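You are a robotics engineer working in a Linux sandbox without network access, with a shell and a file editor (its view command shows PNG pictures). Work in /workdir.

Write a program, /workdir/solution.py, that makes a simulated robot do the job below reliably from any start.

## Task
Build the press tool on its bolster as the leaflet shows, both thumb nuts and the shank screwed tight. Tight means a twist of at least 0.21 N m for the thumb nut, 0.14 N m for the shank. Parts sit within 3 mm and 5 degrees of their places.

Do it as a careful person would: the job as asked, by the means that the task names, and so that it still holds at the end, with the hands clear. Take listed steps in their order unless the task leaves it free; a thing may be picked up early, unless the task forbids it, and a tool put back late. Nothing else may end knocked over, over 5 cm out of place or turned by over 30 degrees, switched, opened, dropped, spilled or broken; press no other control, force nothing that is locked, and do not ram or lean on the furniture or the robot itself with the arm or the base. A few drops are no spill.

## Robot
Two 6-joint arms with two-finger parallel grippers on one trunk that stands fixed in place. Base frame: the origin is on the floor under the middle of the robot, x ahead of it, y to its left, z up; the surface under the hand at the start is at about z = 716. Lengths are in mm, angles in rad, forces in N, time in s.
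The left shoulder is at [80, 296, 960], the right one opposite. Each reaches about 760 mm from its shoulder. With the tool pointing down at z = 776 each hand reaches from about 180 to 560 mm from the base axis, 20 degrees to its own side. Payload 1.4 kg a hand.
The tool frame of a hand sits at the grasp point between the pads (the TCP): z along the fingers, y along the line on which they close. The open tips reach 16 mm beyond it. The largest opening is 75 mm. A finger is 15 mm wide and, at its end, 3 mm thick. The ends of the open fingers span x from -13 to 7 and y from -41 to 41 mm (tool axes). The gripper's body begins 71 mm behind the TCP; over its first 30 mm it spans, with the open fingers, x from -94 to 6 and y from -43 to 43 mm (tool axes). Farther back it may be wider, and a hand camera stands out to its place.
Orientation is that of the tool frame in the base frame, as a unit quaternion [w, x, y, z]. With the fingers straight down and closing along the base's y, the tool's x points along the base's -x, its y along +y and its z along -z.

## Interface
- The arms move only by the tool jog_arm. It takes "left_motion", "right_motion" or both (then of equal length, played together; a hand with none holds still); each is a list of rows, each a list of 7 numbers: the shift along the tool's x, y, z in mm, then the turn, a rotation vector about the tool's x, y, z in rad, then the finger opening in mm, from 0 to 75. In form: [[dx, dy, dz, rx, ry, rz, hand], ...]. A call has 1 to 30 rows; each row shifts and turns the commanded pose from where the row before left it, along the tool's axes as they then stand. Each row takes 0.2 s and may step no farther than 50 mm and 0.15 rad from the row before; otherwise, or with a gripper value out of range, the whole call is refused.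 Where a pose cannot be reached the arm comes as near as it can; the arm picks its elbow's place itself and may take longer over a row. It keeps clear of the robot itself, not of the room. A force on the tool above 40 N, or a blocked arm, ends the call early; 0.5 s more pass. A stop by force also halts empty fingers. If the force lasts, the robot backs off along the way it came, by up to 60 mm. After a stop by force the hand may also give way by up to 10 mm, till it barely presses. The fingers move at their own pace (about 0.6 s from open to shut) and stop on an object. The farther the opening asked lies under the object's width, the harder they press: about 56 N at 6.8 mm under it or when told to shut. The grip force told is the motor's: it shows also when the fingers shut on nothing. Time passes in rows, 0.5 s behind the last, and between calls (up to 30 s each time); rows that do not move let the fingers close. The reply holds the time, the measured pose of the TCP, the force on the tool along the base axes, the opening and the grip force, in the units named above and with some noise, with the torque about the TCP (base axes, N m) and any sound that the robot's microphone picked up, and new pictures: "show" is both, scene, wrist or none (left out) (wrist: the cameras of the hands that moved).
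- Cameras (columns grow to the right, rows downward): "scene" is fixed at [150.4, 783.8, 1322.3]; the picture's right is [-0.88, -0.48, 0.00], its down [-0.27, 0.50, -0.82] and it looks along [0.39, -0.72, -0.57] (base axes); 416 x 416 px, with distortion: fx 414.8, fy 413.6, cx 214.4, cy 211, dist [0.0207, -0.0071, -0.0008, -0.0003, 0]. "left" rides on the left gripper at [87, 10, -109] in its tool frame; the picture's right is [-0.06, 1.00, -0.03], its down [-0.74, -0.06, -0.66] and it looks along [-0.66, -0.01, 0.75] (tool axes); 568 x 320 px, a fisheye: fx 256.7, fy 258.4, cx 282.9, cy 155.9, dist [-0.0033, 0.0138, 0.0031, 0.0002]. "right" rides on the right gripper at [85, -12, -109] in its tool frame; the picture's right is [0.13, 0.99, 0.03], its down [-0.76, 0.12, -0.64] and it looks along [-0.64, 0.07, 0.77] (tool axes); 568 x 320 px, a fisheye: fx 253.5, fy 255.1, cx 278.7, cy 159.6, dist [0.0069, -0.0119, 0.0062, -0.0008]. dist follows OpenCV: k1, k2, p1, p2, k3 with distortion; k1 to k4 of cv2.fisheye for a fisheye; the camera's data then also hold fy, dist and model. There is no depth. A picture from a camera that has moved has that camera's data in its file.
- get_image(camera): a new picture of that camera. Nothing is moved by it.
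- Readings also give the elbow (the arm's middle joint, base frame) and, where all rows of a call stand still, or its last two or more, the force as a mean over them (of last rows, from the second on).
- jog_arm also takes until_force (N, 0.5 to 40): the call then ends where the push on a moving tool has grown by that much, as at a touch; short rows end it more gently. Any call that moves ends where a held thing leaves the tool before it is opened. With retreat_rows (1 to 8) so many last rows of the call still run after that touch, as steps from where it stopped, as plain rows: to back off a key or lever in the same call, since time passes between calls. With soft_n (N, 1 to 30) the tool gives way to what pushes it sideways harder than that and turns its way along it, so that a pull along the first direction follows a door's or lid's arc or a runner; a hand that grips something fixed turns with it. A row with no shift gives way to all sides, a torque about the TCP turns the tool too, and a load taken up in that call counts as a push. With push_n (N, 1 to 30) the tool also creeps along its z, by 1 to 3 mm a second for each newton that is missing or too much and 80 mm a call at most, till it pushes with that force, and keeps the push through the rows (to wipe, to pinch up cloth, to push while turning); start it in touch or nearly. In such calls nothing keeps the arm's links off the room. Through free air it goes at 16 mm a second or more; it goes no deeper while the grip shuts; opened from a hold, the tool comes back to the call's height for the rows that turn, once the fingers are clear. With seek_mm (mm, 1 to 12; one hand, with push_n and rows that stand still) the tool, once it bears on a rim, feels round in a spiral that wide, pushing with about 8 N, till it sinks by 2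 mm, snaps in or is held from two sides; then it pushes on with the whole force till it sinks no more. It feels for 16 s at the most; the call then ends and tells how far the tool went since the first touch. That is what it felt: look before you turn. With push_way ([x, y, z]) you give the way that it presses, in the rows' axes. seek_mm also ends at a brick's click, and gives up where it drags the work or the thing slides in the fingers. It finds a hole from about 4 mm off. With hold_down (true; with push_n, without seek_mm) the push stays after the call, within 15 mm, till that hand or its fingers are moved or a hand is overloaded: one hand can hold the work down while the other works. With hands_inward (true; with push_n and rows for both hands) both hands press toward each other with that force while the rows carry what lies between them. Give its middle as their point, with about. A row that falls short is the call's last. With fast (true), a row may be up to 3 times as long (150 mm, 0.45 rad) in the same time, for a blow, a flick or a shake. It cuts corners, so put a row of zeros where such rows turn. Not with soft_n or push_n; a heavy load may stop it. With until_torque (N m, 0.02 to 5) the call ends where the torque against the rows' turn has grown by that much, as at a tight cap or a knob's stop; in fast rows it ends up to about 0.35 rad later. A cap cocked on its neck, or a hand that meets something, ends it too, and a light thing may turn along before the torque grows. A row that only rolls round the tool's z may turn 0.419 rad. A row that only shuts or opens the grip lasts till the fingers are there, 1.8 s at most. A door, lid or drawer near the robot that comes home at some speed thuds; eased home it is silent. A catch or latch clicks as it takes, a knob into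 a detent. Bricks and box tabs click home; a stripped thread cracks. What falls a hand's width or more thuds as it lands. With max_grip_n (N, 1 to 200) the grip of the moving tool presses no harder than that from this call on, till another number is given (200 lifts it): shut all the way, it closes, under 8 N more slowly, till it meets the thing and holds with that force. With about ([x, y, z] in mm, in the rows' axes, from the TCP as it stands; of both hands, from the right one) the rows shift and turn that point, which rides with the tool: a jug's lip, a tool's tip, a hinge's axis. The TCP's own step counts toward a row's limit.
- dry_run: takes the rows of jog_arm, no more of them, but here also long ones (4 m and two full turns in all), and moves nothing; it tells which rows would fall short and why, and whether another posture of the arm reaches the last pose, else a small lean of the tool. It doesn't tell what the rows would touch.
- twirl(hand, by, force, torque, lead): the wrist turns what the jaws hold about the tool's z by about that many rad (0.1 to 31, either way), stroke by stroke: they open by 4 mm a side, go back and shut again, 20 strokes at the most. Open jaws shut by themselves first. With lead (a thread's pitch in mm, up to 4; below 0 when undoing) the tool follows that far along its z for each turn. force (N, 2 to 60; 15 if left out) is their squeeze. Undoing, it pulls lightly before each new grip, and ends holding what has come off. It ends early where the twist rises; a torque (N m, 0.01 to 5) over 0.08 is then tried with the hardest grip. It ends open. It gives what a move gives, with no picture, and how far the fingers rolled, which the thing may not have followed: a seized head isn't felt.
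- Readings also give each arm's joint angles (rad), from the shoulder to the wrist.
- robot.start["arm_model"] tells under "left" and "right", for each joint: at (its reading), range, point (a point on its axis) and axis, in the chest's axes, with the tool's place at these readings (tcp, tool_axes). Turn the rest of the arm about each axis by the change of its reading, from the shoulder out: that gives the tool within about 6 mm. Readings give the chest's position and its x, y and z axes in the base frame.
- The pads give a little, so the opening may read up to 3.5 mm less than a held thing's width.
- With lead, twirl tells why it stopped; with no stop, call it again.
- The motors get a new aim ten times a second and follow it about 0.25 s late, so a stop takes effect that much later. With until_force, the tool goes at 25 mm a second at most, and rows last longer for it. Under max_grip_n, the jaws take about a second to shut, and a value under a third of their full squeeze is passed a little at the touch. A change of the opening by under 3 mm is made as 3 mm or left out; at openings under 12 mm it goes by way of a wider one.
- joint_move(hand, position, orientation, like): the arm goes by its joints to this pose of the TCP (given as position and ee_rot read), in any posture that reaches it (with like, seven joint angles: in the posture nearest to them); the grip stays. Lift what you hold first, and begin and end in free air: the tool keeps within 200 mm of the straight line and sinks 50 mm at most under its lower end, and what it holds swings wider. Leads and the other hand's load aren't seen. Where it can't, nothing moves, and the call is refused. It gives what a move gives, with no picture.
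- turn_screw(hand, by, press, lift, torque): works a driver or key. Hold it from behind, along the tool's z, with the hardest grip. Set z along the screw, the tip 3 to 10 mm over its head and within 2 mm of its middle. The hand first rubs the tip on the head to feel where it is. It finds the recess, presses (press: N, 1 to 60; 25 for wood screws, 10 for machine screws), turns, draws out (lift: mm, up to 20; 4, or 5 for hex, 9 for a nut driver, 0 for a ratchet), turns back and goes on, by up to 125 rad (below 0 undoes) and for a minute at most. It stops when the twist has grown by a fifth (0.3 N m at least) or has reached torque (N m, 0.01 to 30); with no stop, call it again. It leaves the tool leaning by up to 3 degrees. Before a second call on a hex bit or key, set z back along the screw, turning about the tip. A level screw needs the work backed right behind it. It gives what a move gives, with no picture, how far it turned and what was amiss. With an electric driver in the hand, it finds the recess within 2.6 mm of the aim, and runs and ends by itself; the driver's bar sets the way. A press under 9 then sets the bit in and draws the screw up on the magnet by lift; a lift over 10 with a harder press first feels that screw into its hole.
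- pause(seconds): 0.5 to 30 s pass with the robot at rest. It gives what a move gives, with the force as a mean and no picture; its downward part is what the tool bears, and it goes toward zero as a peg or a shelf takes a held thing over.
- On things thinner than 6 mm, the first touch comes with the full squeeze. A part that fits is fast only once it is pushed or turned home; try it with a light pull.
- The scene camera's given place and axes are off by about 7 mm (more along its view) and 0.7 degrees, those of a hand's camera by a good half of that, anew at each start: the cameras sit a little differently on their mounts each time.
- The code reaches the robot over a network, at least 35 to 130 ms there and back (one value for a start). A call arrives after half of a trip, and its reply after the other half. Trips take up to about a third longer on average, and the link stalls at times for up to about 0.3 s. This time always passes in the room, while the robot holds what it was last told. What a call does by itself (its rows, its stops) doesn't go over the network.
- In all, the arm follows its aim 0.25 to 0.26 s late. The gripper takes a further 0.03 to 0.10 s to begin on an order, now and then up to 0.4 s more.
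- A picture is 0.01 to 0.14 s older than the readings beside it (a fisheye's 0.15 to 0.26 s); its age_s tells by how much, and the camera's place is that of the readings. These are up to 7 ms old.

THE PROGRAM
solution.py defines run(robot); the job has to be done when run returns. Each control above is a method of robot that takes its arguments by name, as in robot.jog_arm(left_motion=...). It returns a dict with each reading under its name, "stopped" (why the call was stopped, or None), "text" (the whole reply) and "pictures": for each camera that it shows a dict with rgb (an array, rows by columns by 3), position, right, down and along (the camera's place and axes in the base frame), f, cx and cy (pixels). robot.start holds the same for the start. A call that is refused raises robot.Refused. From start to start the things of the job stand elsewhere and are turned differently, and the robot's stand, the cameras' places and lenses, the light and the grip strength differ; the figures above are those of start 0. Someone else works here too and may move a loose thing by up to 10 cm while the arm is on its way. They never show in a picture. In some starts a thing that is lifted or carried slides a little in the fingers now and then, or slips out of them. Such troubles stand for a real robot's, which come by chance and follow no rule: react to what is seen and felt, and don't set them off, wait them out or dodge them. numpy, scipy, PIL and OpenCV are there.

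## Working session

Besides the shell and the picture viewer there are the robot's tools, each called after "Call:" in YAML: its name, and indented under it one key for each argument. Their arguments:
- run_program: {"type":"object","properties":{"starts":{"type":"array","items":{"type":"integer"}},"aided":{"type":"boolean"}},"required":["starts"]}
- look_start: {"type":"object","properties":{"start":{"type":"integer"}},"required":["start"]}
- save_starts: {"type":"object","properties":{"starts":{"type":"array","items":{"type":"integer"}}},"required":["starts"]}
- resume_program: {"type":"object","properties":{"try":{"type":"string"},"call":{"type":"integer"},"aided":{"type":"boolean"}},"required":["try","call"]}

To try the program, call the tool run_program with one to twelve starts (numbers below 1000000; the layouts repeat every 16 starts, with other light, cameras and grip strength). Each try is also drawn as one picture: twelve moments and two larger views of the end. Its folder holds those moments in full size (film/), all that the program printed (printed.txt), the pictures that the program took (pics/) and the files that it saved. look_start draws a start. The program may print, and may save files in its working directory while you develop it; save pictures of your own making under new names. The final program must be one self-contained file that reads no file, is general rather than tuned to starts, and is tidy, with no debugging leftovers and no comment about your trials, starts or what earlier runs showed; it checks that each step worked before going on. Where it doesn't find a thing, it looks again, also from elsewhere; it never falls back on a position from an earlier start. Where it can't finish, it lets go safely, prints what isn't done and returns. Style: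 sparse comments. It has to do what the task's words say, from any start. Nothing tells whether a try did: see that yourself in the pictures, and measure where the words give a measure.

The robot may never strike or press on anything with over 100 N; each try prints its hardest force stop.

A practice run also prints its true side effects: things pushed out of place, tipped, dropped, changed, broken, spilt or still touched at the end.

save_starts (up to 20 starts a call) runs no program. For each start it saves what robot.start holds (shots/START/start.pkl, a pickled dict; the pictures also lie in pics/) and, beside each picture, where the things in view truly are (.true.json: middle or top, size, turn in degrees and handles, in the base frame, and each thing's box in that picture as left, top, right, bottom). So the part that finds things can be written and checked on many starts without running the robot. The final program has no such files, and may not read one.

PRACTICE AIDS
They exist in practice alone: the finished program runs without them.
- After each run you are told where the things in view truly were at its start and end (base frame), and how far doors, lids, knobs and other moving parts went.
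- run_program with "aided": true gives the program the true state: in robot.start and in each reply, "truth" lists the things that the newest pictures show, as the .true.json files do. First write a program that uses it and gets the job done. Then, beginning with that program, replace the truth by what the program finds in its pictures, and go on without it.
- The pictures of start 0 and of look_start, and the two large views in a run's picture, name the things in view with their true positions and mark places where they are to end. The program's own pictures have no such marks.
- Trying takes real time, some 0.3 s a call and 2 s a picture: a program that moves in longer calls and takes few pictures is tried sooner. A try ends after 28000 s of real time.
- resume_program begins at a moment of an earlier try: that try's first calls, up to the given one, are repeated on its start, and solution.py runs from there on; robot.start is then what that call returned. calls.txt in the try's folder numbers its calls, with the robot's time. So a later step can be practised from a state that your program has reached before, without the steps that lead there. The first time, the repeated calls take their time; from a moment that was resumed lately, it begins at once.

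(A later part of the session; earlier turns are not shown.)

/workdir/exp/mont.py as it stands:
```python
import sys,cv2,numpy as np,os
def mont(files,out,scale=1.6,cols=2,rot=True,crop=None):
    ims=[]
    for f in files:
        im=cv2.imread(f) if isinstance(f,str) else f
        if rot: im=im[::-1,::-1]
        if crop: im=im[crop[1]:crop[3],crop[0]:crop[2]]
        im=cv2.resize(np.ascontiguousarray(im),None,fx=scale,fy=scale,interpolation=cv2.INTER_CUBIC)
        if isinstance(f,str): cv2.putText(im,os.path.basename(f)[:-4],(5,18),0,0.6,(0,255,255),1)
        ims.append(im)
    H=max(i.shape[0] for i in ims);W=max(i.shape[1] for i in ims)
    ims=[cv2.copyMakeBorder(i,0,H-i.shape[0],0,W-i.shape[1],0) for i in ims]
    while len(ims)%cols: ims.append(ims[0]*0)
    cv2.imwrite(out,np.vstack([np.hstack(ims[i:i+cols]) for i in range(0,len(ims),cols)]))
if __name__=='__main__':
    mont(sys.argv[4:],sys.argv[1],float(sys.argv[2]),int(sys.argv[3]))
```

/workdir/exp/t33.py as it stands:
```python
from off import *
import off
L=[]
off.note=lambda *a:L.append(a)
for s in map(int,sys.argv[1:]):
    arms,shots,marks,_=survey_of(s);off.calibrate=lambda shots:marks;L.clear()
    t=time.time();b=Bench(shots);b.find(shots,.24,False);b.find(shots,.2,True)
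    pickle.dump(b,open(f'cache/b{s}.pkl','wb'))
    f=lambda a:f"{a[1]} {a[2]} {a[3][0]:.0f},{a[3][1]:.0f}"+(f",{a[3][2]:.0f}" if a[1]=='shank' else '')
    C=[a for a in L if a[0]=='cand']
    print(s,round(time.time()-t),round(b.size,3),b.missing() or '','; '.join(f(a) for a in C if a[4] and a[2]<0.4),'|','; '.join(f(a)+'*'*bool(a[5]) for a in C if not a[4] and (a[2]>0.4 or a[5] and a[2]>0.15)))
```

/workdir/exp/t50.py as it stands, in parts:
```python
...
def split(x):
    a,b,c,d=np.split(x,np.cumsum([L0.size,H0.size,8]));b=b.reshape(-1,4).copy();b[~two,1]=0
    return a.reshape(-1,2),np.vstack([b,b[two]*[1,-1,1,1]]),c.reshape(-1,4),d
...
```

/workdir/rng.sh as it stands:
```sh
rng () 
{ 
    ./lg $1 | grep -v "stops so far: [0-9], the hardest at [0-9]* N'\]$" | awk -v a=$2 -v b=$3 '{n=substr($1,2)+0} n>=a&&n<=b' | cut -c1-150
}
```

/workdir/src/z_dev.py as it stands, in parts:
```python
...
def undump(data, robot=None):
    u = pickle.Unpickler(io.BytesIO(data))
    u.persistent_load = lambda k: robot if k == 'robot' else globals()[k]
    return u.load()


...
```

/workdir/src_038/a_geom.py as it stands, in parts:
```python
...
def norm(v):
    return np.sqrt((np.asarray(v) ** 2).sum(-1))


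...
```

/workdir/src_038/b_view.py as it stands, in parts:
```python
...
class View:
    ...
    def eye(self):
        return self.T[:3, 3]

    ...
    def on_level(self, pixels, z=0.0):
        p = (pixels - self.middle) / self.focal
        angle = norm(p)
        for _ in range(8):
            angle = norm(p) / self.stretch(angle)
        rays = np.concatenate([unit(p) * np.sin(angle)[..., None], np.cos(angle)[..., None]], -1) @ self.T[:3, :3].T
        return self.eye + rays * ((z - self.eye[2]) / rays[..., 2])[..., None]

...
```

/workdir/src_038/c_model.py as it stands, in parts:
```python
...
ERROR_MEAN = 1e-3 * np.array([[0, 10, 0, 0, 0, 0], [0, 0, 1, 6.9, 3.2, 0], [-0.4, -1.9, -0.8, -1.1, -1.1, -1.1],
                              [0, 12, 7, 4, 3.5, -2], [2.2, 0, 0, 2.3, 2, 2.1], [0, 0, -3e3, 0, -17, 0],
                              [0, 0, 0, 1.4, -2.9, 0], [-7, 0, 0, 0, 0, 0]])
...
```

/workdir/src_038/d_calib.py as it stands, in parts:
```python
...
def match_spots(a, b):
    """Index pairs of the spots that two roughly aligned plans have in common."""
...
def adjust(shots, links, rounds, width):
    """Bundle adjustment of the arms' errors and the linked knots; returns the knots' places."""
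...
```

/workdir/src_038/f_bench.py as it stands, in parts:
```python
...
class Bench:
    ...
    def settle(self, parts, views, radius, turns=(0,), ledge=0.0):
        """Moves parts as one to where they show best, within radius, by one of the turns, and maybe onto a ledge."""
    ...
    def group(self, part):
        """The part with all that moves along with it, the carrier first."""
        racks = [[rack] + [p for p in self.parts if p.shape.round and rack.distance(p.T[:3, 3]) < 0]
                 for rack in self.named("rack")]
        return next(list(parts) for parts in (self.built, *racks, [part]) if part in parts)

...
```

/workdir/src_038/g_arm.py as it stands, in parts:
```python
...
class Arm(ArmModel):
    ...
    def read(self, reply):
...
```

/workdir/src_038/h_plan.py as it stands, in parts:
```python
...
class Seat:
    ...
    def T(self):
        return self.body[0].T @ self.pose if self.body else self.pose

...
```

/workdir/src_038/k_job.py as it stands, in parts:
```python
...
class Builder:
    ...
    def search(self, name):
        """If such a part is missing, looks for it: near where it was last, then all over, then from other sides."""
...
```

View /workdir/pics/v1.png

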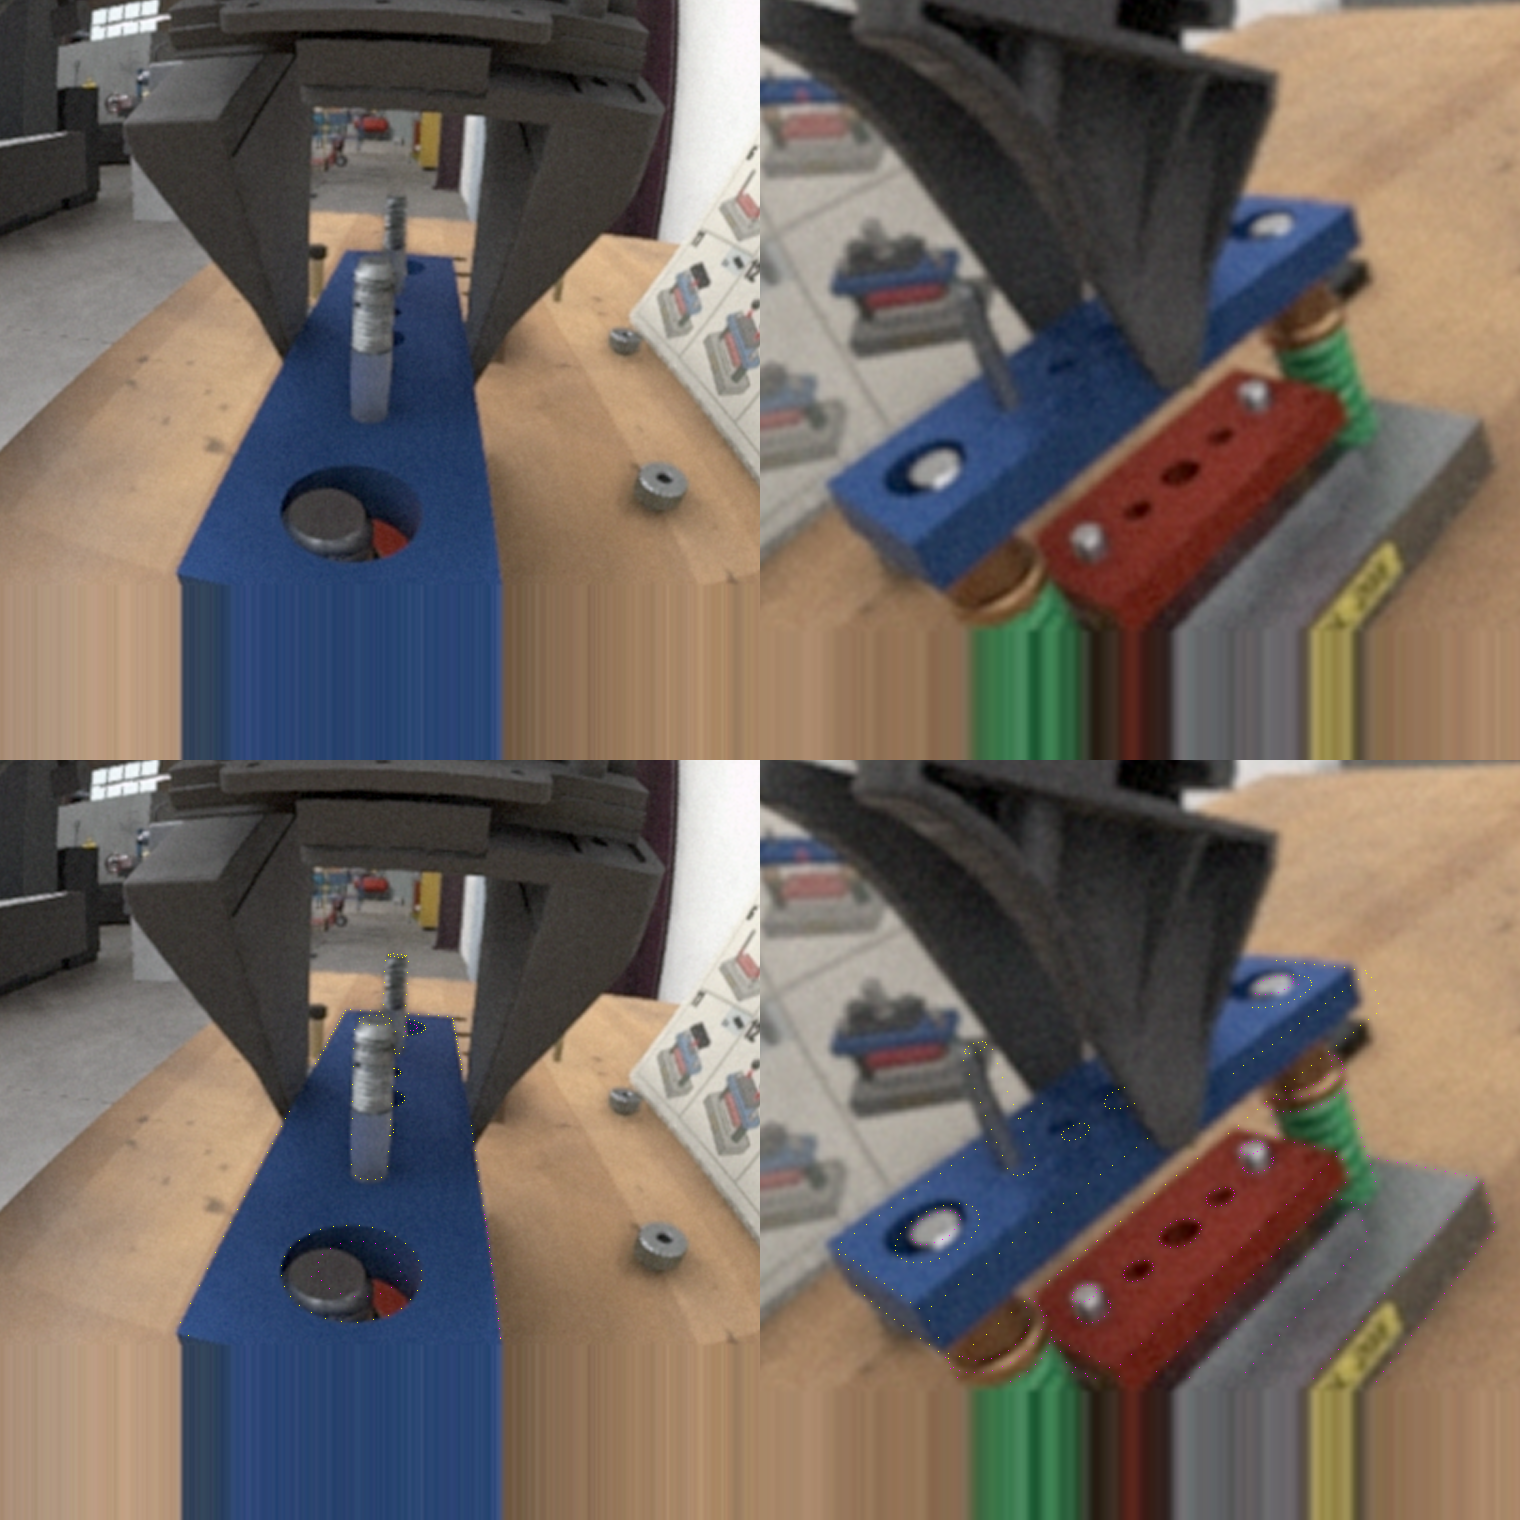

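```bash
cd /workdir && . ./rng.sh; rng 038_start240 75 346 | grep "look\|align\|coarse\|again\|PLAN" | cut -c1-100 | awk 'NR<14 || /\[(17|18|19|33|34)[0-9] /' | head -60; rng 038_start240 1011 1066 | grep "look\|align\|coarse\|again\|PLAN" | cut -c1-100
```

```text
[75 99] PLAN dowel [540.1 247.9 30.8]
[78 136] look 8 [0 0.2 0.3 0.2 0.5 -0.6]
[78 136] align 3 [-0.2 -0.2 -0.2 -0.5 0.1 -1.3] 0.83
[84 145] look 6 [0.3 -0.1 0.2 -0.2 -1.1 -0.9]
[84 145] align 2 [-0.1 -0.4 -0.4 -0.8 -0.8 -1.1] 0.75
[88 154] look 8 [-0.1 0.2 0.4 0.3 0.2 1.9]
[88 154] align 3 [-0.2 0.1 0.1 -0.1 -1.1 -0.1] 0.91
[88 154] lookout 8 2.77 1.18 [275.4 -43.5 141.3] [-288.5 -25.4 158.2]
[91 159] look 16 [-0.7 -1.1 -0.4 -0.1 1.4 -1]
[91 159] align 2 [-0.3 0.2 0.3 0.7 -0.4 0.7] 0.98
[92 159] look 11 [0 0 0.3 0.8 0.5 1.8]
[92 159] align 3 [-0.1 0 0.1 0.2 -0.7 -0.3] 0.93
[93 159] look 17 [-1 -1.3 -0.7 -0.5 0.3 -0.1]
[172 274] look 0 [0 0 0 0 0 0]
[172 274] align 3 [-1.4 1 0.2 -12.9 9.9 -6.4] 0.60
[172 274] !! coarse 0.64 [-8 -4 0]
[172 274] align 3 [0.9 0.4 -0.1 9 -5.8 0.2] 0.96
[172 274] !! again [14 4 -0.4 1.9 -2.1 3.1]
[174 276] look 12 [1.2 1.3 0.2 1.5 1.2 1.8]
[174 276] align 3 [-0.5 0.2 0.1 -1.4 -1.8 -3.7] 0.96
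[174 276] !! again [3.5 1.8 -0.1 1.5 1.5 2.7]
[180 283] look 9 [0.5 0.5 0.6 0.6 0.8 0.1]
[180 283] align 2 [-0.7 0.5 0.2 0.2 0 -4.6] 0.93
[188 295] look 5 [0.3 0.2 0.7 2 -0.3 -0.1]
[188 295] align 3 [-0.4 0 0.2 -1.3 -2.4 -2.6] 0.92
[192 302] look 0 [0 0 0 0 0 0]
[192 302] align 2 [-1.3 -0.6 0.9 -0.5 -0.7 -2.6] 0.25
[192 302] !! coarse 0.49 [-4 -8 0]
[192 302] align 2 [0.4 0.8 -2.1 -1.1 2.5 0.8] 0.97
[192 302] !! again [5.7 11.9 4.1 0.5 -1.3 -0.4]
[194 304] look 4 [3.2 4.2 3.3 9 -2.7 -5.2]
[194 304] align 2 [-0.2 -2.2 0.8 0.6 0.4 -5.6] 0.98
[194 304] lookout 8 2.48 1.22 [309.9 123.6 120.1] [-169.7 188.5 92.6]
[197 310] look 1 [1.1 -0.2 0 0.3 -2.6 1.2]
[197 310] align 1 [-0.2 0.1 0.4 0.6 0.6 -2.8] 0.97
[198 310] look 6 [2.8 6 2.5 8.5 -2.8 -3.4]
[198 310] align 3 [-0.4 -0.2 -0.1 0.9 0.1 -5.8] 0.89
[199 310] look 1 [1.2 0 -0.1 0.8 -2.4 1.6]
[199 310] align 1 [0 0.4 0.1 1.2 0.5 -2.6] 0.94
[199 310] align 3 [-0.2 -0.4 0.2 0.1 -0.4 -0.4] 0.98
[199 310] align 3 [-0.2 0 0.1 0.1 0.5 -1] 0.92
[199 310] align 1 [0 0 0 -0.1 0 0.1] 0.97
[199 310] align 1 [0 0 0 0 0.2 -0.2] 0.94
[330 482] look 6 [-0.2 0.1 0.3 -0.8 -2.5 0]
[330 482] align 3 [-0.6 0.3 -0.8 -1.8 2 0.2] 0.92
[330 482] align 5 [0 0 -0.1 -2 -3.1 -1.8] 0.80
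[330 482] align 5 [-0.1 0.1 0 -0.9 0.8 0.2] 0.85
[330 482] align 1 [0 -0.2 0.1 0.1 0.1 -0.5] 0.94
[330 482] align 1 [-0.1 -0.1 0 -0.2 0.2 0.1] 0.98
[330 482] PLAN stripper plate [576.1 1 4.7]
[335 493] look 0 [0 0 0 0 0 0]
[335 493] align 3 [1 0.1 -0.8 0.2 -1.1 1.6] 0.24
[335 493] !! coarse 0.32 [-16 4 0]
[335 493] align 3 [-1.4 -0.3 0.3 1.9 15 8.6] 0.43
[335 493] !! again [27.8 -6.1 -0.3 -1 -7.5 -4.3]
[337 494] look 0 [0 0 0 0 0 0]
[337 494] align 3 [1.6 -0.5 -1.4 -0.6 -2.7 2.3] 0.23
[337 494] !! coarse 0.32 [-16 4 0]
[337 494] align 3 [-1.4 0.1 0.6 1.5 17 6.5] 0.42
[343 501] look 0 [0 0 0 0 0 0]
[1011 1448] look 12 [0.6 -0.7 0.3 0 -2.6 -0.2]
[1011 1448] align 3 [0.2 0.6 0.1 0.5 0.4 -0.4] 0.92
[1011 1448] align 12 [0.1 0 -0.2 -1.3 -3.7 0.4] 0.79
[1011 1448] align 12 [0.1 0.1 -0.1 0.6 0.9 0] 0.79
[1011 1448] align 1 [0.1 -0.2 0.1 0 0 0.3] 0.93
[1011 1448] align 1 [-0.2 -0.2 0.2 0.2 0 -0.1] 0.97
[1011 1448] PLAN punch plate [578.4 -280.6 22.4]
[1016 1457] look 0 [0 0 0 0 0 0]
[1016 1457] align 2 [-0.1 -0.1 -0.2 -0.7 0 1.7] 0.20
[1016 1457] !! coarse 0.54 [-12 -2 0]
[1016 1457] align 2 [1.2 0.7 -1.8 -3.7 1.7 -4.8] 0.94
[1016 1457] !! again [17.9 1.9 3.6 1.9 -0.9 2.4]
[1018 1459] look 2 [2.5 1.2 2.8 -1.6 -8.4 3.3]
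[1018 1459] align 2 [0.4 0 -0.4 -0.2 -3.2 -0.3] 0.35
[1018 1459] !! coarse 0.73 [-8 0 0]
[1018 1459] align 2 [0.1 -0.3 0.9 -5.3 -6.2 -1.7] 0.95
[1024 1465] look 0 [0 0 0 0 0 0]
[1024 1465] align 3 [-0.8 1.1 0.2 1.3 0.8 -1.7] 0.25
[1024 1465] !! coarse 0.21 [-14 -14 0]
[1024 1465] !! again [0 0 0 0 0 0]
[1026 1467] look 0 [0 0 0 0 0 0]
[1026 1467] align 3 [0.2 0.2 1.1 3.8 -0.5 0.7] 0.20
[1026 1467] !! coarse 0.31 [-16 -4 0]
[1026 1467] align 3 [4 1.9 -3.2 -2.9 3.4 -6.5] 0.86
[1026 1467] !! again [19.7 3.3 6.4 1.4 -1.7 3.3]
[1027 1468] align 1 [0 0 0 0 0 0] 0.91
[1033 1475] look 0 [0 0 0 0 0 0]
[1033 1475] align 3 [-0.5 0.4 0.5 4.1 0.7 1] 0.22
[1033 1475] !! coarse 0.28 [-16 -4 0]
[1033 1475] align 3 [3.7 2.2 -2.9 -3.4 3.7 -5.7] 0.90
[1037 1482] look 5 [1.8 1.7 1 5.9 -2.5 -4.1]
[1037 1482] align 3 [0 0 0 0 0 0] 0.00
[1037 1482] !! coarse 0.00 [0 0 0]
[1037 1482] lookout 8 2.01 0.76 [283.3 94.4 188.1] [-197.3 159.4 92.6]
[1040 1489] look 10 [0.2 0 -0.1 0.2 0 0.4]
[1040 1489] align 3 [0.1 -0.1 -0.1 0.6 0.3 -0.4] 0.89
[1041 1489] look 9 [2.3 3.9 0.7 6 -4.5 0.4]
[1041 1489] align 3 [0 0 0 0 0 0] 0.00
[1042 1489] look 10 [0.3 -0.2 -0.1 0.6 -0.1 0.5]
[1042 1489] align 3 [0.3 -0.2 0 0.5 0.2 -0.2] 0.89
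[1042 1489] align 13 [0 0 0 0 0 0] 0.00
[1042 1489] align 13 [0.5 -0.4 -0.6 -0.7 0.8 0] 0.75
[1042 1489] align 1 [0 0 0 0 0 0] 0.00
[1042 1489] align 1 [-0.1 -0.1 0 0.1 0 -0.2] 0.84
[1047 1497] look 7 [3.1 3.6 1 7.1 -7.2 -2.9]
[1047 1497] align 3 [0 0 0 0 0 0] 0.00
[1048 1497] look 9 [-0.1 0.4 0 0.5 0 0.5]
[1048 1497] align 3 [0.1 0.2 -0.1 0.3 0.2 -0.4] 0.88
[1048 1497] align 13 [0 0 0 0 0 0] 0.00
[1048 1497] align 13 [0.5 -0.4 -0.5 -0.4 0.2 0.3] 0.75
[1048 1497] align 1 [0 0 0 0 0 0] 0.00
[1048 1497] align 1 [-0.1 -0.1 0 0.1 0 -0.1] 0.86
[1058 1510] look 8 [3.3 3.5 1.1 6.1 -5.8 -1.5]
[1058 1510] align 3 [-1.1 0.2 -0.2 0.1 0.4 -0.1] 0.80
[1059 1510] look 7 [0.1 0.1 0.1 0.1 0.3 0.2]
[1059 1510] align 3 [0.1 0 0 0.7 0.3 -0.7] 0.85
[1059 1510] align 13 [-0.3 0 0 0.4 -0.1 -1.9] 0.91
[1059 1510] align 13 [0.1 -0.1 -0.2 0.5 0.5 -0.8] 0.80
[1059 1510] align 1 [0 0 0 0.2 0 -0.8] 0.88
[1059 1510] align 1 [-0.1 -0.1 0 0.1 0 -0.1] 0.77
[1065 1518] look 9 [4.1 3.7 1.4 7.1 -6.9 -4.7]
[1065 1518] align 3 [0 0 0 0 0 0] 0.00
[1066 1518] look 8 [0.2 0 -0.2 0.9 -0.8 -1]
[1066 1518] align 3 [0.1 -0.1 0 0.8 0.5 -0.6] 0.90
[1066 1518] align 13 [0 0 0 0 0 0] 0.00
[1066 1518] align 13 [0.2 -0.2 -0.3 0.8 0.5 -0.4] 0.78
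[1066 1518] align 1 [0 0 0 0 0 0] 0.00
[1066 1518] align 1 [-0.1 -0.1 0 0 0 -0.1] 0.83
```

```bash
cd /workdir && sed -n 1,125p src/c_model.py
```

```text
# ---------------------------------------------------------------- the arm's model

JOINTS = [0, 1, 3, 4, 5, 6]
MIDWAY = np.array([0, 0.5, 1.5, 1.1, 1.57, 0])
FRICTION = np.array([7, 28, 17, 13, 14, 14]) * 1e-3  # how far a joint trails its command
STIFFNESS = np.array([80, 80, 80, 10, 10, 10]) * 1e3  # N mm / rad
BENCH_HEIGHT = 720.0
TIP = 15.5
WRIST = np.array([-44, 0, -166.3])
SHOULDER_OFFSET, UPPER_ARM, FOREARM, WRIST_LINK, STRAIGHT_ELBOW = 20.0, 264.0, 252.2, 74.0, 0.24

# Rows: joint offset, give under weight, give under drive, gear error, slack, base pose, flange pose, stretch.
ERROR_MEAN = 1e-3 * np.array([[0, 10, 0, 0, 0, 0], [0, 0, 1, 6.9, 3.2, 0], [-0.4, -1.9, -0.8, -1.1, -1.1, -1.1],
                              [0, 12, 7, 4, 3.5, -2], [2.2, 0, 0, 2.3, 2, 2.1], [0, 0, -3e3, 0, -17, 0],
                              [0, 0, 0, 1.4, -2.9, 0], [-7, 0, 0, 0, 0, 0]])
ERROR_SPREAD = 1e-3 * np.array([[25, 20, 20, 50, 35, 50], [0.1, 1.5, 2.5, 3, 2.5, 0.1], [0.3] * 6, [3, 8, 8, 6, 5, 2],
                                [0.6] * 6, [10e3, 8e3, 12e3, 10, 10, 1], [3e3, 3e3, 5e3, 8, 8, 8], [16, 2, 2, 3, 4, 2]])

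# A finger's outline as its camera sees it, with y counted from the pad.
FINGER_OUTLINE = np.array([[-40.8, 0, -34.3], [-8.3, 0, 14.5], [4.8, 0, 15.1], [7.3, 1.85, 12.0],
                           [7.3, 6.6, -14.8], [6.9, 19.2, -44.0], [8.5, 22.8, -57.3]])
FINGER = [[(x, y, TIP) for x in (-8.5, 6) for y in (0, 2.5)] + [(x, y, -15) for x in (-28, 7) for y in (0, 7)],
          [(x, y, -15) for x in (-28, 7) for y in (0, 7)]
          + [(7, 20, -44), (-48, 14, -44), *corners((-62, 8), (0, 23), (-58, -71))],
          corners((-94, -60), (0, 12), (-58, -71))]

# Balls that cover the arm: (link, share of its length, offset, radius), (x, y, z, radius), and one for the camera.
LINK_BALLS = np.array([[1, 0.5, 0, 45], [1, 0.75, 0, 45], [2, 0, 0, 51], [2, 0.17, 45, 45], [2, 0.34, 43, 46],
                       [2, 0.5, 37, 40], [2, 0.67, 24, 40], [2, 0.84, 17, 47], [3, 0, -4, 54], [3, 1, 27, 40]])
HAND_BALLS = np.array([[-49, 0, -158, 24], [-39, 0, -112, 38], [-74, 18, -75, 24], [-74, -18, -75, 24], [-10, 22, -69, 18],
                       [-10, -22, -69, 18], [-34, 0, -34, 17], [-6, 0, -28, 17], [1, 0, 12, 5], [47, 0, -126, 4]])
BALL_RADII = np.array([*LINK_BALLS[:, 3], *HAND_BALLS[:, 3], 12])
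FINGERS = {side: [Solid(np.array(points) * [1, side, 1]) for points in FINGER] for side in (1, -1)}


def camera_pose(picture):
    return frame(picture["position"], rot(rotvec(np.array([picture[k] for k in ("right", "down", "along")]).T)))


class ArmModel:
    """Where the tool is read to be, and where it truly is, for given motor angles."""

    def __init__(self, side, start):
        given = start["arm_model"][side]
        chest = np.array(start["chest position"]) - BENCH_HEIGHT * Z
        self.side = side
        self.zero = np.array(given["at"])[JOINTS]
        self.limits = np.array(given["range"])[JOINTS].T
        self.pivots = np.array(given["point"])[JOINTS] + chest
        self.axes = unit(np.array(given["axis"])[JOINTS])
        self.home = frame(given["tcp"] + chest, rot(rotvec(np.array(given["tool_axes"]).T)))
        self.mount = inv(self.home) @ frame(-BENCH_HEIGHT * Z) @ camera_pose(start["pictures"][side])
        self.base = self.pivots[0] * [1, 1, 0]
        self.error = ERROR_MEAN.copy()
        self.error_cov = np.diag(ERROR_SPREAD.ravel() ** 2)
        self.bias = np.zeros(6)
        self.white = np.ones(3)
        eye = self.mount[:3, 3]
        self.housing = [Solid(corners((-94, 10), (-43, 43), (-66, -101))),
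                        Solid(corners((-90, -10), (-34, 34), (-101, -200)))]
        self.camera = [Solid(corners((-14, 14), (-14, 14), (-28, 0))).at(self.mount),
                       Solid(corners((-12, eye[0] + 8), (eye[1] - 8, eye[1] + 8), (eye[2] - 22, eye[2] - 3)))]

    def chain(self, q):
        """The tool's pose as read, its Jacobian and the joints' places."""
        R, t = np.eye(3), np.zeros(3)
        axes, pivots = np.empty((2, 6, 3))
        for i, (axis, pivot, angle) in enumerate(zip(self.axes, self.pivots, q - self.zero)):
            axes[i], pivots[i] = R @ axis, R @ pivot + t
            R = R @ rot(axis * angle)
            t = pivots[i] - R @ pivot
        T = frame(t, R) @ self.home
        return T, np.vstack([cross(axes, T[:3, 3] - pivots).T, axes.T]), pivots

    def weight(self, q):
        """The torque that the arm's own weight puts on each joint, in N m."""
        T, J, pivots = self.chain(q)
        centres = np.vstack([(pivots[1:4] + pivots[2:5]) / 2, pivots[5] + 30 * T[:3, 2]])
        borne = np.array([1.5, 1.0, 0.5, 1.1]) * (np.array([1, 2, 3, 5]) >= np.arange(6)[:, None])
        levers = borne @ centres - borne.sum(1)[:, None] * pivots
        return 9.81e-3 * (cross(levers, -Z) * J[3:].T).sum(1)

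    def error_terms(self, q, lead):
        weight = self.weight(q)
        slack = np.tanh((weight - 1e-3 * STIFFNESS * lead) / 0.12)
        return np.array([np.ones(6), weight, lead / FRICTION, q - MIDWAY, slack])

    def true_pose(self, q, lead=0.0, slopes=False):
        """The tool's true pose; lead is how far the joints' commands are ahead of them."""
        terms = self.error_terms(q, lead)
        T, J, pivots = self.chain(q + (self.error[:5] * terms).sum(0))
        base, flange, stretch = self.error[5:]
        by_stretch = np.kron(np.eye(6, 3), (T[:3, 3] - self.base - 300 * X)[:2])
        T = nudged(T, base[:3] + by_stretch[:3] @ stretch, base[3:], pivots[0]) @ frame(flange[:3], rot(flange[3:]))
        if not slopes:
            return nudged(T, self.bias[:3], self.bias[3:])
        by_base = np.eye(6)
        by_base[:3, 3:] = cross(np.eye(3), T[:3, 3] - pivots[0]).T
        return T, np.hstack([*(J * term for term in terms), by_base, np.kron(np.eye(2), T[:3, :3]), by_stretch])

    def postures(self, T):
        """Rough joint angles for any number of tool poses, in closed form."""
        T = nudged(np.eye(4), -self.error[5, :3], -self.error[5, 3:], self.pivots[0]) @ T
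        wrist = T[..., :3, :3] @ (WRIST - self.error[6, :3]) + T[..., :3, 3] - self.base
        out, way = unit(wrist * [1, 1, 0]), self.axes[0, 2]
        across = np.einsum("...i,...ij->j...", cross(Z, out), T[..., :3, :3])
        pitch = np.arctan2((out * T[..., :3, 2]).sum(-1), T[..., 2, 2]) % (2 * np.pi)
        span = (wrist[..., 2] - self.pivots[1, 2] + 1j * (norm(wrist[..., :2]) - SHOULDER_OFFSET)
                - WRIST_LINK * np.exp(1j * pitch))
        bend = np.arccos(((abs(span) ** 2 - UPPER_ARM ** 2 - FOREARM ** 2) / (2 * UPPER_ARM * FOREARM)).clip(-1, 1))
        shoulder, elbow = np.angle(span / (UPPER_ARM + FOREARM * np.exp(1j * bend))), bend + STRAIGHT_ELBOW
        return np.stack([way * np.arctan2(out[..., 1], out[..., 0]), shoulder, elbow, pitch - shoulder - elbow,
                         np.arccos(way * across[2].clip(-1, 1)), way * np.arctan2(*across[:2])], -1) - self.error[0]

    def solve(self, T, lead=0.0):
        """Motor angles that truly put the tool at T."""
        q, scale = self.postures(T), np.array([1, 1, 1, 250, 250, 250])
        for _ in range(15):
            q[2] = max(q[2], STRAIGHT_ELBOW + 0.1)
            miss, J = offset(self.true_pose(q, lead), T) * scale, self.chain(q)[1] * scale[:, None]
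            if norm(miss) < 0.05:
                return q
            q += solve(J.T @ J + 4 * np.eye(6), J.T @ miss).clip(-0.3, 0.3)
        raise Trouble(f"the {self.side} arm cannot reach that far")
```

```bash
cd /workdir/exp && export OMP_NUM_THREADS=1 && sed -n 1,20p off.py | cut -c1-200; head -c 600 ../truths.txt; grep -n "truth" t33.py | head -5; cat t72.py
```

```text
# offline helpers: load sources, build calibrated surveys
import pickle,glob,sys,time,json,os
sys.path.insert(0,'/workdir/exp')
from mont import mont
for f in sorted(glob.glob('/workdir/src/[a-z]_*.py')): exec(compile(open(f).read(),f,'exec'))
np.set_printoptions(precision=2,suppress=True,linewidth=200)
def readq(arm,o):
    q=np.array(o[arm.side+'_joint angles'])[JOINTS];T,J,_=arm.chain(q)
    w=np.array([10,10,10,1e3,1e3,1e3]);m=offset(T,frame(o[arm.side+'_position']-BENCH_HEIGHT*Z,quat_matrix(o[arm.side+'_ee_rot'])))*w;J=J*w[:,None]
    return q+np.linalg.solve(J.T@J+1e6*np.eye(6),J.T@m)
def load_survey(s,fresh=False):
    fn=f'/workdir/exp/cache/s{s}.pkl'
    if os.path.exists(fn) and not fresh: return pickle.load(open(fn,'rb'))
    log=pickle.load(open(f'/workdir/runs/006_start{s}/log.pkl','rb'));st=log[0][2];shots=[];arms=[]
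    for h in('left','right'):
        arm=ArmModel(h,st);V=[];arms.append(arm)
        for n,k,o in log:
            if 'left_position' in o: last=o
            if n=='get_image' and k['camera']==h: V.append((o['pictures'][h],last))
        assert arm.fit_mount([(V[i][0],V[i][1][h+'_finger_gap']) for i in(2,3,7,8,9)])
start 0 [150.4, 783.8, 1322.3]
   brass spacer [310.0, 27.0, 721.0] [20.0, 20.0, 9.0] 138.0 0 [716.0, 725.0]
   brass spacer [502.0, 198.0, 721.0] [20.0, 20.0, 9.0] 85.0 0 [716.0, 725.0]
   bronze guide bush [360.0, 144.0, 727.0] [28.0, 28.0, 22.0] 112.0 0 [716.0, 738.0]
   bronze guide bush [458.0, 400.0, 727.0] [28.0, 28.0, 22.0] 145.0 0 [716.0, 738.0]
   die plate [333.0, -245.0, 723.0] [96.0, 45.0, 13.0] -152.0 0 [716.0, 729.0]
   guide pillar [555.0, 344.0, 766.0] [15.0, 15.0, 93.0] 171.0 0 [720.0, 813.0]
   guide pillar [561.0, 391.0, 766.0] [15.0, 15.0, 93.0] -12.0 0 [720.0, 813.0]
   limport re,sys,glob,numpy as np
num=lambda s:[float(x) for x in re.findall(r'-?\d+\.?\d*(?:e[-+]?\d+)?',s)]
for d in sorted(sum((glob.glob(f'/workdir/runs/{r}_start*/log.txt') for r in sys.argv[1:]),[])):
    L=open(d).read().splitlines();o=[]
    for i,l in enumerate(L):
        if '!! coarse' in l:
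            a=num(L[i-1]);c=num(l);k=num(L[i-2])[2]
            if 'align' in L[i+1] and c[2]>0.25:
                b=num(L[i+1]);net=np.array(c[3:6])+b[3:6]+np.array(a[3:6])*(a[-1]>0.4)
                o.append(f'{int(c[0])}:k{int(k)} {a[-1]:.2f}>{b[-1]:.2f} m{c[2]:.2f} d{np.linalg.norm(net):.0f}')
            else: o.append(f'{int(c[0])}:{a[-1]:.2f} no')
    print(d.split('/')[-2],len(o),' | '.join(o[:9]))
```

```bash
cd /workdir/exp && export OMP_NUM_THREADS=1 && sed -n 20,41p off.py | cut -c1-170; cat > t81.py <<'E'
exec(open('/workdir/exp/off.py').read())
import re
TR={}
for l in open('/workdir/truths.txt'):
    if l.startswith('start'): s=int(l.split()[1]);TR[s%16]=[]
    else: TR[s%16].append(eval(re.search(r'\[.*?\]',l).group()))
for d in sorted(sum((glob.glob(f'/workdir/runs/{r}_start*/*_survey.pkl') for r in sys.argv[1:]),[])):
    s=int(re.search(r'start(\d+)',d).group(1));b,shots=undump(open(d,'rb').read())
    tree=cKDTree(b.bench.marks);P=np.array([p.centre[:2] for p in b.bench.parts if p.name not in('rack','bolster')]);T=np.array(TR[s%16])[:,:2]
    g,i=cKDTree(P).query(T);ok=g<25;p,t=P[i[ok]],T[ok]
    A=np.c_[t-t.mean(0),np.ones(len(t))];M=np.linalg.lstsq(A,p-t.mean(0),rcond=None)[0]
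    print(s,'marks',len(b.bench.marks),'affine',((M[:2]-np.eye(2))*1e3).round().ravel(),'res',round(np.sqrt(np.mean((A@M-p+t.mean(0))**2)),1),end=' ')
    for arm in b.arms:
        n=[int((tree.query(x.on_level(x.knots)[:,:2])[0]<1.5).sum()) for x in shots if x.arm is arm]
        print(arm.side[0],n,end=' ')
    print()
E
python t81.py 035 038
```

```text
        assert arm.fit_mount([(V[i][0],V[i][1][h+'_finger_gap']) for i in(2,3,7,8,9)])
        for p,o in V:
            if o[h+'_finger_gap']<5:
                q=readq(arm,o);shots.append(Shot(p,arm,q,o['qc'][h]-q,0))
    marks=calibrate(shots)
    os.makedirs('/workdir/exp/cache',exist_ok=True)
    r=(arms,shots,marks,st['truth']);pickle.dump(r,open(fn,'wb'));return r
def u8(a,g=1.): return (255*(np.clip(a,0,255)/255)**g).astype(np.uint8)[...,::-1].copy()
def note(*a): pass
def mosaic(shots,b,step=1.6,z=8):
    xs=np.arange(110,860,step);ys=np.arange(-680,680,step);g=corners(xs,ys,[z]).reshape(len(xs),len(ys),3);t=0;n=1e-9
    for v in shots:
        px=v.pixels(g);r=v.eye-g;w=v.sample(px,v.open_pixels).clip(0,1).round()*(r[...,2]/norm(r))**8*(200/norm(r))**2
        t=t+w[...,None]*v.sample(px);n=n+w[...,None]
    im=u8(t/n,0.8)
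    P=lambda p:((p[:,[1,0]]-[ys[0],xs[0]])/step).round().astype(np.int32)
    for p in b.parts:
        cv2.polylines(im,[cv2.convexHull(P(p.skin+4*unit(p.skin-p.centre)))],True,(255,0,255),1)
    cv2.polylines(im,[cv2.convexHull(P(b.leaflet.points))],True,(0,255,255),1)
    for c in cv2.findContours((b.margin>0).astype(np.uint8),cv2.RETR_LIST,cv2.CHAIN_APPROX_NONE)[0]:
        cv2.polylines(im,[P(CELLS[c[:,0,1],c[:,0,0]])],True,(255,255,0),1)
    return im
224 marks 99 affine [  3. -10.   9.   3.] res 0.3 l [8, 13, 18, 11, 12, 23, 8, 13, 19, 13, 15, 14, 21, 10] r [17, 23, 28, 0, 25, 31, 25, 22, 32, 19, 26, 25, 20, 20] 
227 marks 104 affine [ 3.  9. -7.  2.] res 0.3 l [12, 14, 19, 8, 22, 25, 10, 17, 18, 14, 25, 19, 8, 15] r [14, 19, 18, 11, 17, 20, 22, 24, 21, 24, 25, 22, 24, 19] 
228 marks 101 affine [ -0. -11.  10.   2.] res 0.3 l [10, 12, 15, 11, 24, 18, 12, 11, 14, 12, 20, 20, 13, 17] r [9, 21, 15, 13, 23, 22, 19, 18, 24, 19, 29, 29, 20, 25] 
230 marks 111 affine [ -2.  10. -10.  -1.] res 0.3 l [8, 9, 14, 18, 27, 23, 11, 10, 14, 13, 18, 24, 24, 22] r [11, 22, 19, 18, 28, 29, 17, 18, 23, 19, 29, 31, 29, 33] 
231 marks 124 affine [  1.  10. -10.   2.] res 0.3 l [14, 19, 17, 14, 24, 29, 18, 19, 20, 15, 25, 22, 23, 26] r [14, 21, 18, 20, 29, 31, 23, 19, 31, 25, 29, 28, 21, 19] 
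233 marks 124 affine [ 2.  2. -3.  3.] res 0.3 l [13, 18, 18, 14, 28, 33, 13, 15, 25, 12, 27, 28, 23, 25] r [10, 22, 19, 24, 29, 31, 16, 19, 22, 18, 30, 30, 25, 28] 
235 marks 120 affine [ -1.  10. -10.  -1.] res 0.2 l [16, 31, 20, 9, 17, 21, 13, 17, 21, 15, 19, 19, 18, 23] r [16, 28, 19, 11, 24, 26, 21, 31, 25, 19, 30, 25, 13, 18] 
236 marks 101 affine [  1.  15. -14.  -0.] res 0.3 l [7, 3, 10, 17, 24, 20, 13, 3, 12, 0, 16, 20, 20, 21] r [9, 13, 7, 16, 25, 25, 24, 21, 19, 22, 26, 37, 18, 27] 
237 marks 89 affine [ 1. -6.  4.  4.] res 0.3 l [9, 16, 19, 14, 24, 32, 12, 17, 11, 11, 22, 21, 15, 19] r [12, 21, 19, 13, 18, 23, 14, 14, 19, 0, 18, 20, 18, 22] 
238 marks 124 affine [ -3.   9. -10.   0.] res 0.4 l [12, 18, 22, 15, 25, 24, 12, 17, 19, 13, 25, 11, 14, 22] r [19, 24, 21, 12, 17, 28, 25, 22, 28, 27, 38, 26, 25, 16] 
240 marks 92 affine [ 5. -9.  8.  5.] res 0.4 l [9, 17, 22, 9, 16, 26, 9, 0, 16, 14, 20, 13, 26, 10] r [16, 20, 25, 0, 20, 36, 22, 20, 26, 13, 24, 20, 1, 22] 
241 marks 115 affine [ 1.  4. -4.  2.] res 0.3 l [19, 22, 21, 11, 18, 10, 12, 12, 13, 12, 13, 18, 18, 21] r [9, 27, 20, 19, 28, 36, 20, 20, 21, 19, 27, 26, 22, 24] 
242 marks 99 affine [  1. -16.  15.   1.] res 0.3 l [9, 15, 18, 7, 28, 30, 19, 17, 17, 13, 24, 23, 19, 20] r [8, 14, 12, 11, 19, 25, 15, 11, 18, 17, 18, 18, 19, 17] 
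244 marks 121 affine [  1. -10.   9.   3.] res 0.3 l [13, 15, 16, 15, 24, 32, 14, 16, 20, 20, 26, 23, 14, 26] r [9, 23, 18, 13, 27, 30, 31, 19, 24, 21, 28, 32, 30, 28] 
245 marks 117 affine [ 1.  7. -6.  0.] res 0.4 l [13, 20, 18, 12, 21, 31, 20, 17, 19, 15, 26, 24, 12, 29] r [17, 26, 21, 12, 16, 26, 21, 23, 28, 20, 32, 31, 19, 24] 
246 marks 122 affine [ -3.   9. -10.  -1.] res 0.3 l [9, 15, 19, 17, 23, 23, 13, 13, 18, 15, 17, 28, 21, 23] r [12, 15, 21, 13, 23, 40, 19, 19, 19, 17, 30, 27, 26, 32] 
248 marks 102 affine [ 1. -9.  9. -1.] res 0.3 l [10, 14, 14, 18, 23, 19, 23, 14, 25, 14, 15, 17, 26, 33] r [7, 7, 19, 15, 32, 26, 12, 14, 17, 16, 27, 30, 32, 23] 
250 marks 119 affine [ 8.  0. 23. -7.] res 2.1 l [9, 21, 16, 11, 21, 31, 16, 18, 17, 11, 25, 17, 13, 19] r [12, 19, 9, 13, 13, 15, 13, 16, 17, 15, 16, 22, 17, 12] 
252 marks 101 affine [  2.  15. -13.   1.] res 0.4 l [12, 12, 8, 16, 21, 21, 10, 10, 18, 0, 18, 17, 20, 21] r [9, 10, 9, 15, 28, 24, 27, 28, 25, 22, 25, 39, 24, 29] 
255 marks 122 affine [-2. -2.  2. -1.] res 0.3 l [24, 27, 26, 20, 25, 22, 21, 21, 25, 17, 25, 24, 22, 27] r [10, 18, 20, 17, 22, 33, 13, 12, 18, 13, 27, 16, 19, 29] 
```

```bash
cd /workdir/exp && export OMP_NUM_THREADS=1 && cat > t82.py <<'E'
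exec(open('/workdir/exp/off.py').read())
def fresh(d):
    b,shots=undump(open(glob.glob(f'/workdir/runs/{d}/*_survey.pkl')[0],'rb').read())
    for a in b.arms: a.was=a.error;a.error=ERROR_MEAN.copy();a.bias[:]=0
    for s in shots: s.wobble[:]=0;s.settle()
    return b,shots
if __name__=='__main__':
  for d in sys.argv[1:]:
    b,shots=fresh(d)
    print(d,[len(s.knots) for s in shots])
    first = np.cumsum([0] + [len(shot.knots) for shot in shots])
    for r in range(2):
        places = [shot.on_level(shot.knots)[:, :2].copy() for shot in shots]
        m={(a,c):match_spots(places[a],places[c]) for a in range(len(shots)) for c in range(a)}
        print(' cross',[(k,len(v),np.mean([places[k[0]][i]-places[k[1]][j] for i,j in v],0).round().tolist()) for k,v in m.items() if v and shots[k[0]].arm is not shots[k[1]].arm])
        print(' deg',[sum(1 for k,v in m.items() if v and a in k) for a in range(len(shots))])
        links=[(first[a]+i,first[c]+j) for (a,c),v in m.items() for i,j in v]
        adjust(shots,links,12,25)
        for a in b.arms: print('  ',a.error[0]*1e3,a.error[5]*[1,1,1,1e3,1e3,1e3],a.error[6]*[1,1,1,1e3,1e3,1e3])
    for a in b.arms: print(' was',a.was[0]*1e3,a.was[5]*[1,1,1,1e3,1e3,1e3],a.was[6]*[1,1,1,1e3,1e3,1e3])
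E
time python t82.py 038_start250 038_start240
```

```text
038_start250 [30, 44, 25, 18, 33, 51, 26, 29, 39, 31, 41, 42, 32, 32, 17, 25, 13, 15, 19, 18, 18, 24, 21, 23, 24, 26, 22, 14]
 cross []
 deg [0, 3, 0, 0, 0, 3, 1, 1, 0, 0, 2, 0, 0, 0, 0, 0, 0, 0, 0, 0, 0, 1, 0, 0, 1, 2, 0, 0]
   [  0.8   -6.2   -8.5  -51.38   2.4   22.61] [  0.02  -0.07 -10.13   3.57 -11.49  -0.  ] [-0.12  1.35  3.82  8.16 -2.29 -0.88]
   [ -0.09  10.87   0.39 -12.27 -27.14 -16.97] [  0.    -0.02  -6.69  -1.82 -16.78  -0.  ] [ 0.1   0.16  0.4   3.42 -4.2  -0.51]
 cross []
 deg [0, 4, 2, 0, 0, 4, 1, 1, 2, 0, 4, 1, 0, 1, 0, 0, 0, 0, 0, 0, 0, 1, 0, 0, 1, 2, 0, 0]
   [ -0.17 -16.45   5.28 -71.57   3.28  19.97] [ -0.04  -0.   -10.08   4.37  -8.83   0.  ] [-0.55  0.28  0.19  7.8  -2.04 -0.34]
   [  0.    10.87   0.39 -12.27 -27.14 -16.97] [  0.    -0.    -6.69  -1.81 -16.78  -0.  ] [ 0.1   0.16  0.4   3.42 -4.2  -0.51]
 was [  1.26  -9.4    5.13 -74.03   1.34  19.74] [ -0.1    0.08 -10.23   5.27  -9.53   0.  ] [-0.47  0.41 -1.66  7.16 -2.32 -0.4 ]
 was [  0.31  16.01  -2.13  -9.74 -25.81 -12.72] [ -0.05   0.03  -9.06  -0.89 -23.5    0.  ] [ 0.76  0.37 -1.    3.16 -2.49 -0.67]
038_start240 [9, 26, 25, 13, 20, 36, 15, 30, 29, 31, 34, 27, 31, 15, 17, 27, 32, 7, 24, 39, 28, 31, 30, 27, 40, 30, 27, 28]
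 cross [((16, 2), 20, [13.0, 34.0]), ((16, 5), 10, [14.0, 39.0]), ((16, 12), 11, [15.0, 31.0]), ((19, 2), 10, [30.0, 4.0]), ((19, 5), 11, [28.0, 13.0]), ((19, 12), 12, [40.0, -0.0])]
 deg [0, 0, 4, 0, 0, 3, 0, 0, 0, 1, 1, 0, 3, 0, 2, 1, 5, 0, 1, 10, 2, 0, 4, 0, 3, 1, 0, 1]
   [ 21.29  -1.04   2.33 -32.9   39.78  14.26] [ -9.98   3.51   0.53  -2.88 -17.97  -0.03] [ 0.36  0.18  0.61  1.8  -2.73 -0.48]
   [-16.47  21.78  19.13  87.45  -8.07  19.47] [ 10.09  -3.38   0.89   6.98 -24.61  -0.02] [ 3.91  4.19 -4.06 -4.14  2.1  -1.34]
 cross [((14, 12), 10, [0.0, -0.0]), ((16, 2), 20, [0.0, 0.0]), ((16, 5), 10, [-0.0, 0.0]), ((16, 12), 11, [-0.0, 0.0]), ((18, 12), 12, [0.0, 0.0]), ((19, 2), 15, [0.0, 0.0]), ((19, 5), 11, [0.0, -0.0]), ((19, 12), 10, [-0.0, -0.0]), ((22, 2), 12, [0.0, 0.0]), ((22, 5), 10, [0.0, -0.0]), ((22, 12), 13, [-0.0, 0.0]), ((24, 12), 13, [-0.0, -0.0])]
 deg [0, 1, 5, 0, 0, 6, 0, 0, 0, 1, 2, 0, 7, 0, 4, 2, 6, 0, 5, 13, 3, 3, 11, 0, 7, 3, 1, 2]
   [ 19.37   5.34  12.09 -48.29  42.53  11.66] [-11.35   2.51   5.2   -5.1  -20.    -0.03] [ 0.19 -0.84 -0.18  2.98 -2.8  -0.15]
   [-17.79  18.03  23.3   90.55 -11.92  18.33] [ 11.46  -2.48   1.38   5.92 -20.2   -0.04] [ 2.72  3.69 -0.87 -1.76 -0.51 -1.5 ]
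 was [ 20.59  12.01   1.83 -41.33  39.7   11.34] [-11.59   3.16   4.43  -4.05 -21.05  -0.03] [ 0.89  0.28 -0.46  1.14 -2.17 -0.7 ]
 was [-19.18  20.49  18.72  94.82 -12.44  18.02] [ 11.52  -3.09   0.1    5.47 -20.94  -0.04] [ 3.2   4.37 -1.39 -1.13 -0.26 -1.75]
real	0m4.521s
user	0m4.463s
sys	0m0.056s
```

```bash
cd /workdir/exp && export OMP_NUM_THREADS=1 && cat > t83.py <<'E'
exec(open('/workdir/exp/t82.py').read().split('if __name__')[0])
WARP=np.array([25,0.05,0.05,1.5e-4,1.5e-4,1.5e-4])
def grow(a,b,doubt=1.0):
    i, j = np.nonzero(norm(a[:, None] - b) < 60*doubt)
    if len(i)<4: return 0,[]
    x, y = (a[i] - a[i].mean(0)).T
    basis = np.column_stack([x ** 0, x, y, x * x, x * y, y * y]) * WARP*doubt
    misses, cov = np.tile(b[j] - a[i], (len(i), 1, 1)), np.tile(np.eye(6), (len(i), 1, 1))
    seeds = chosen = np.arange(len(i))
    taken, odds = np.zeros((len(i),) * 2, bool), np.zeros(len(i))
    clash = (i[:, None] == i) | (j[:, None] == j)
    barred=taken.copy()
    while len(seeds):
        taken[seeds, chosen] = True
        barred[seeds]|=clash[chosen]
        pull = np.einsum("sij,sj->si", cov[seeds], basis[chosen])
        gain = pull / ((pull * basis[chosen]).sum(1, keepdims=True) + 0.25)
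        misses[seeds] -= (gain @ basis.T)[..., None] * misses[seeds, chosen][:, None]
        cov[seeds] -= gain[..., None] * pull[:, None]
        var = ((basis @ cov[seeds]) * basis).sum(-1) + 0.25
        merit = (np.log(80 / var) - (misses[seeds] ** 2).sum(-1) / (2 * var)) * ~barred[seeds]
        going = merit.max(1) > 0
        odds[seeds] += merit.max(1)
        seeds, chosen = seeds[going], merit.argmax(1)[going]
    best = odds.argmax()
    return odds[best], list(zip(i[taken[best]], j[taken[best]]))
if __name__=='__main__':
  for d in sys.argv[1:]:
    b,shots=undump(open(glob.glob(f'/workdir/runs/{d}/*_survey.pkl')[0],'rb').read())
    true=[shot.on_level(shot.knots)[:, :2].copy() for shot in shots]
    b,shots=fresh(d);t=time.time()
    places = [shot.on_level(shot.knots)[:, :2].copy() for shot in shots]
    R=[]
    for a in range(len(shots)):
        for c in range(a):
            o,m=grow(places[a],places[c]);good=sum(norm(true[a][i]-true[c][j])<2 for i,j in m)
            R.append((o,len(m),good,(norm(true[a][:,None]-true[c])<1.5).sum()))
    R=np.array(R);f=R[:,2]<0.5*R[:,1]
    print(d,round(time.time()-t,1),'false top',np.sort(R[f,0])[::-1][:6].round(),'true >12,15,20:',[(R[~f,0]>x).sum() for x in(12,15,20)],'common>=6,10',(R[:,3]>=6).sum(),(R[:,3]>=10).sum(),'wrong links',(R[R[:,0]>15,1]-R[R[:,0]>15,2]).sum(),R[R[:,0]>15,1].sum())
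E
time python t83.py 038_start241 038_start242 038_start244 038_start245 038_start246 038_start248 038_start255 038_start240 038_start250
```

```text
038_start241 0.1 false top [2. 1. 1. 1. 0. 0.] true >12,15,20: [np.int64(92), np.int64(73), np.int64(47)] common>=6,10 108 36 wrong links 8.0 719.0
038_start242 0.1 false top [1. 1. 1. 0. 0. 0.] true >12,15,20: [np.int64(78), np.int64(66), np.int64(40)] common>=6,10 106 26 wrong links 6.0 631.0
038_start244 0.2 false top [3. 2. 0. 0. 0. 0.] true >12,15,20: [np.int64(132), np.int64(110), np.int64(81)] common>=6,10 143 57 wrong links 6.0 1098.0
038_start245 0.2 false top [2. 0. 0. 0. 0. 0.] true >12,15,20: [np.int64(133), np.int64(107), np.int64(76)] common>=6,10 150 51 wrong links 16.0 1064.0
038_start246 0.1 false top [2. 2. 2. 2. 2. 1.] true >12,15,20: [np.int64(95), np.int64(78), np.int64(57)] common>=6,10 124 40 wrong links 12.0 738.0
038_start248 0.1 false top [4. 2. 2. 2. 2. 1.] true >12,15,20: [np.int64(112), np.int64(91), np.int64(66)] common>=6,10 135 53 wrong links 10.0 973.0
038_start255 0.2 false top [15.  5.  3.  3.  3.  3.] true >12,15,20: [np.int64(125), np.int64(92), np.int64(52)] common>=6,10 146 40 wrong links 29.0 916.0
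038_start240 0.1 false top [22. 18. 17. 16. 16. 14.] true >12,15,20: [np.int64(67), np.int64(54), np.int64(27)] common>=6,10 108 38 wrong links 50.0 545.0
038_start250 0.1 false top [19. 18. 18. 15. 15. 14.] true >12,15,20: [np.int64(44), np.int64(34), np.int64(24)] common>=6,10 61 11 wrong links 38.0 343.0
real	0m3.792s
user	0m3.661s
sys	0m0.124s
```

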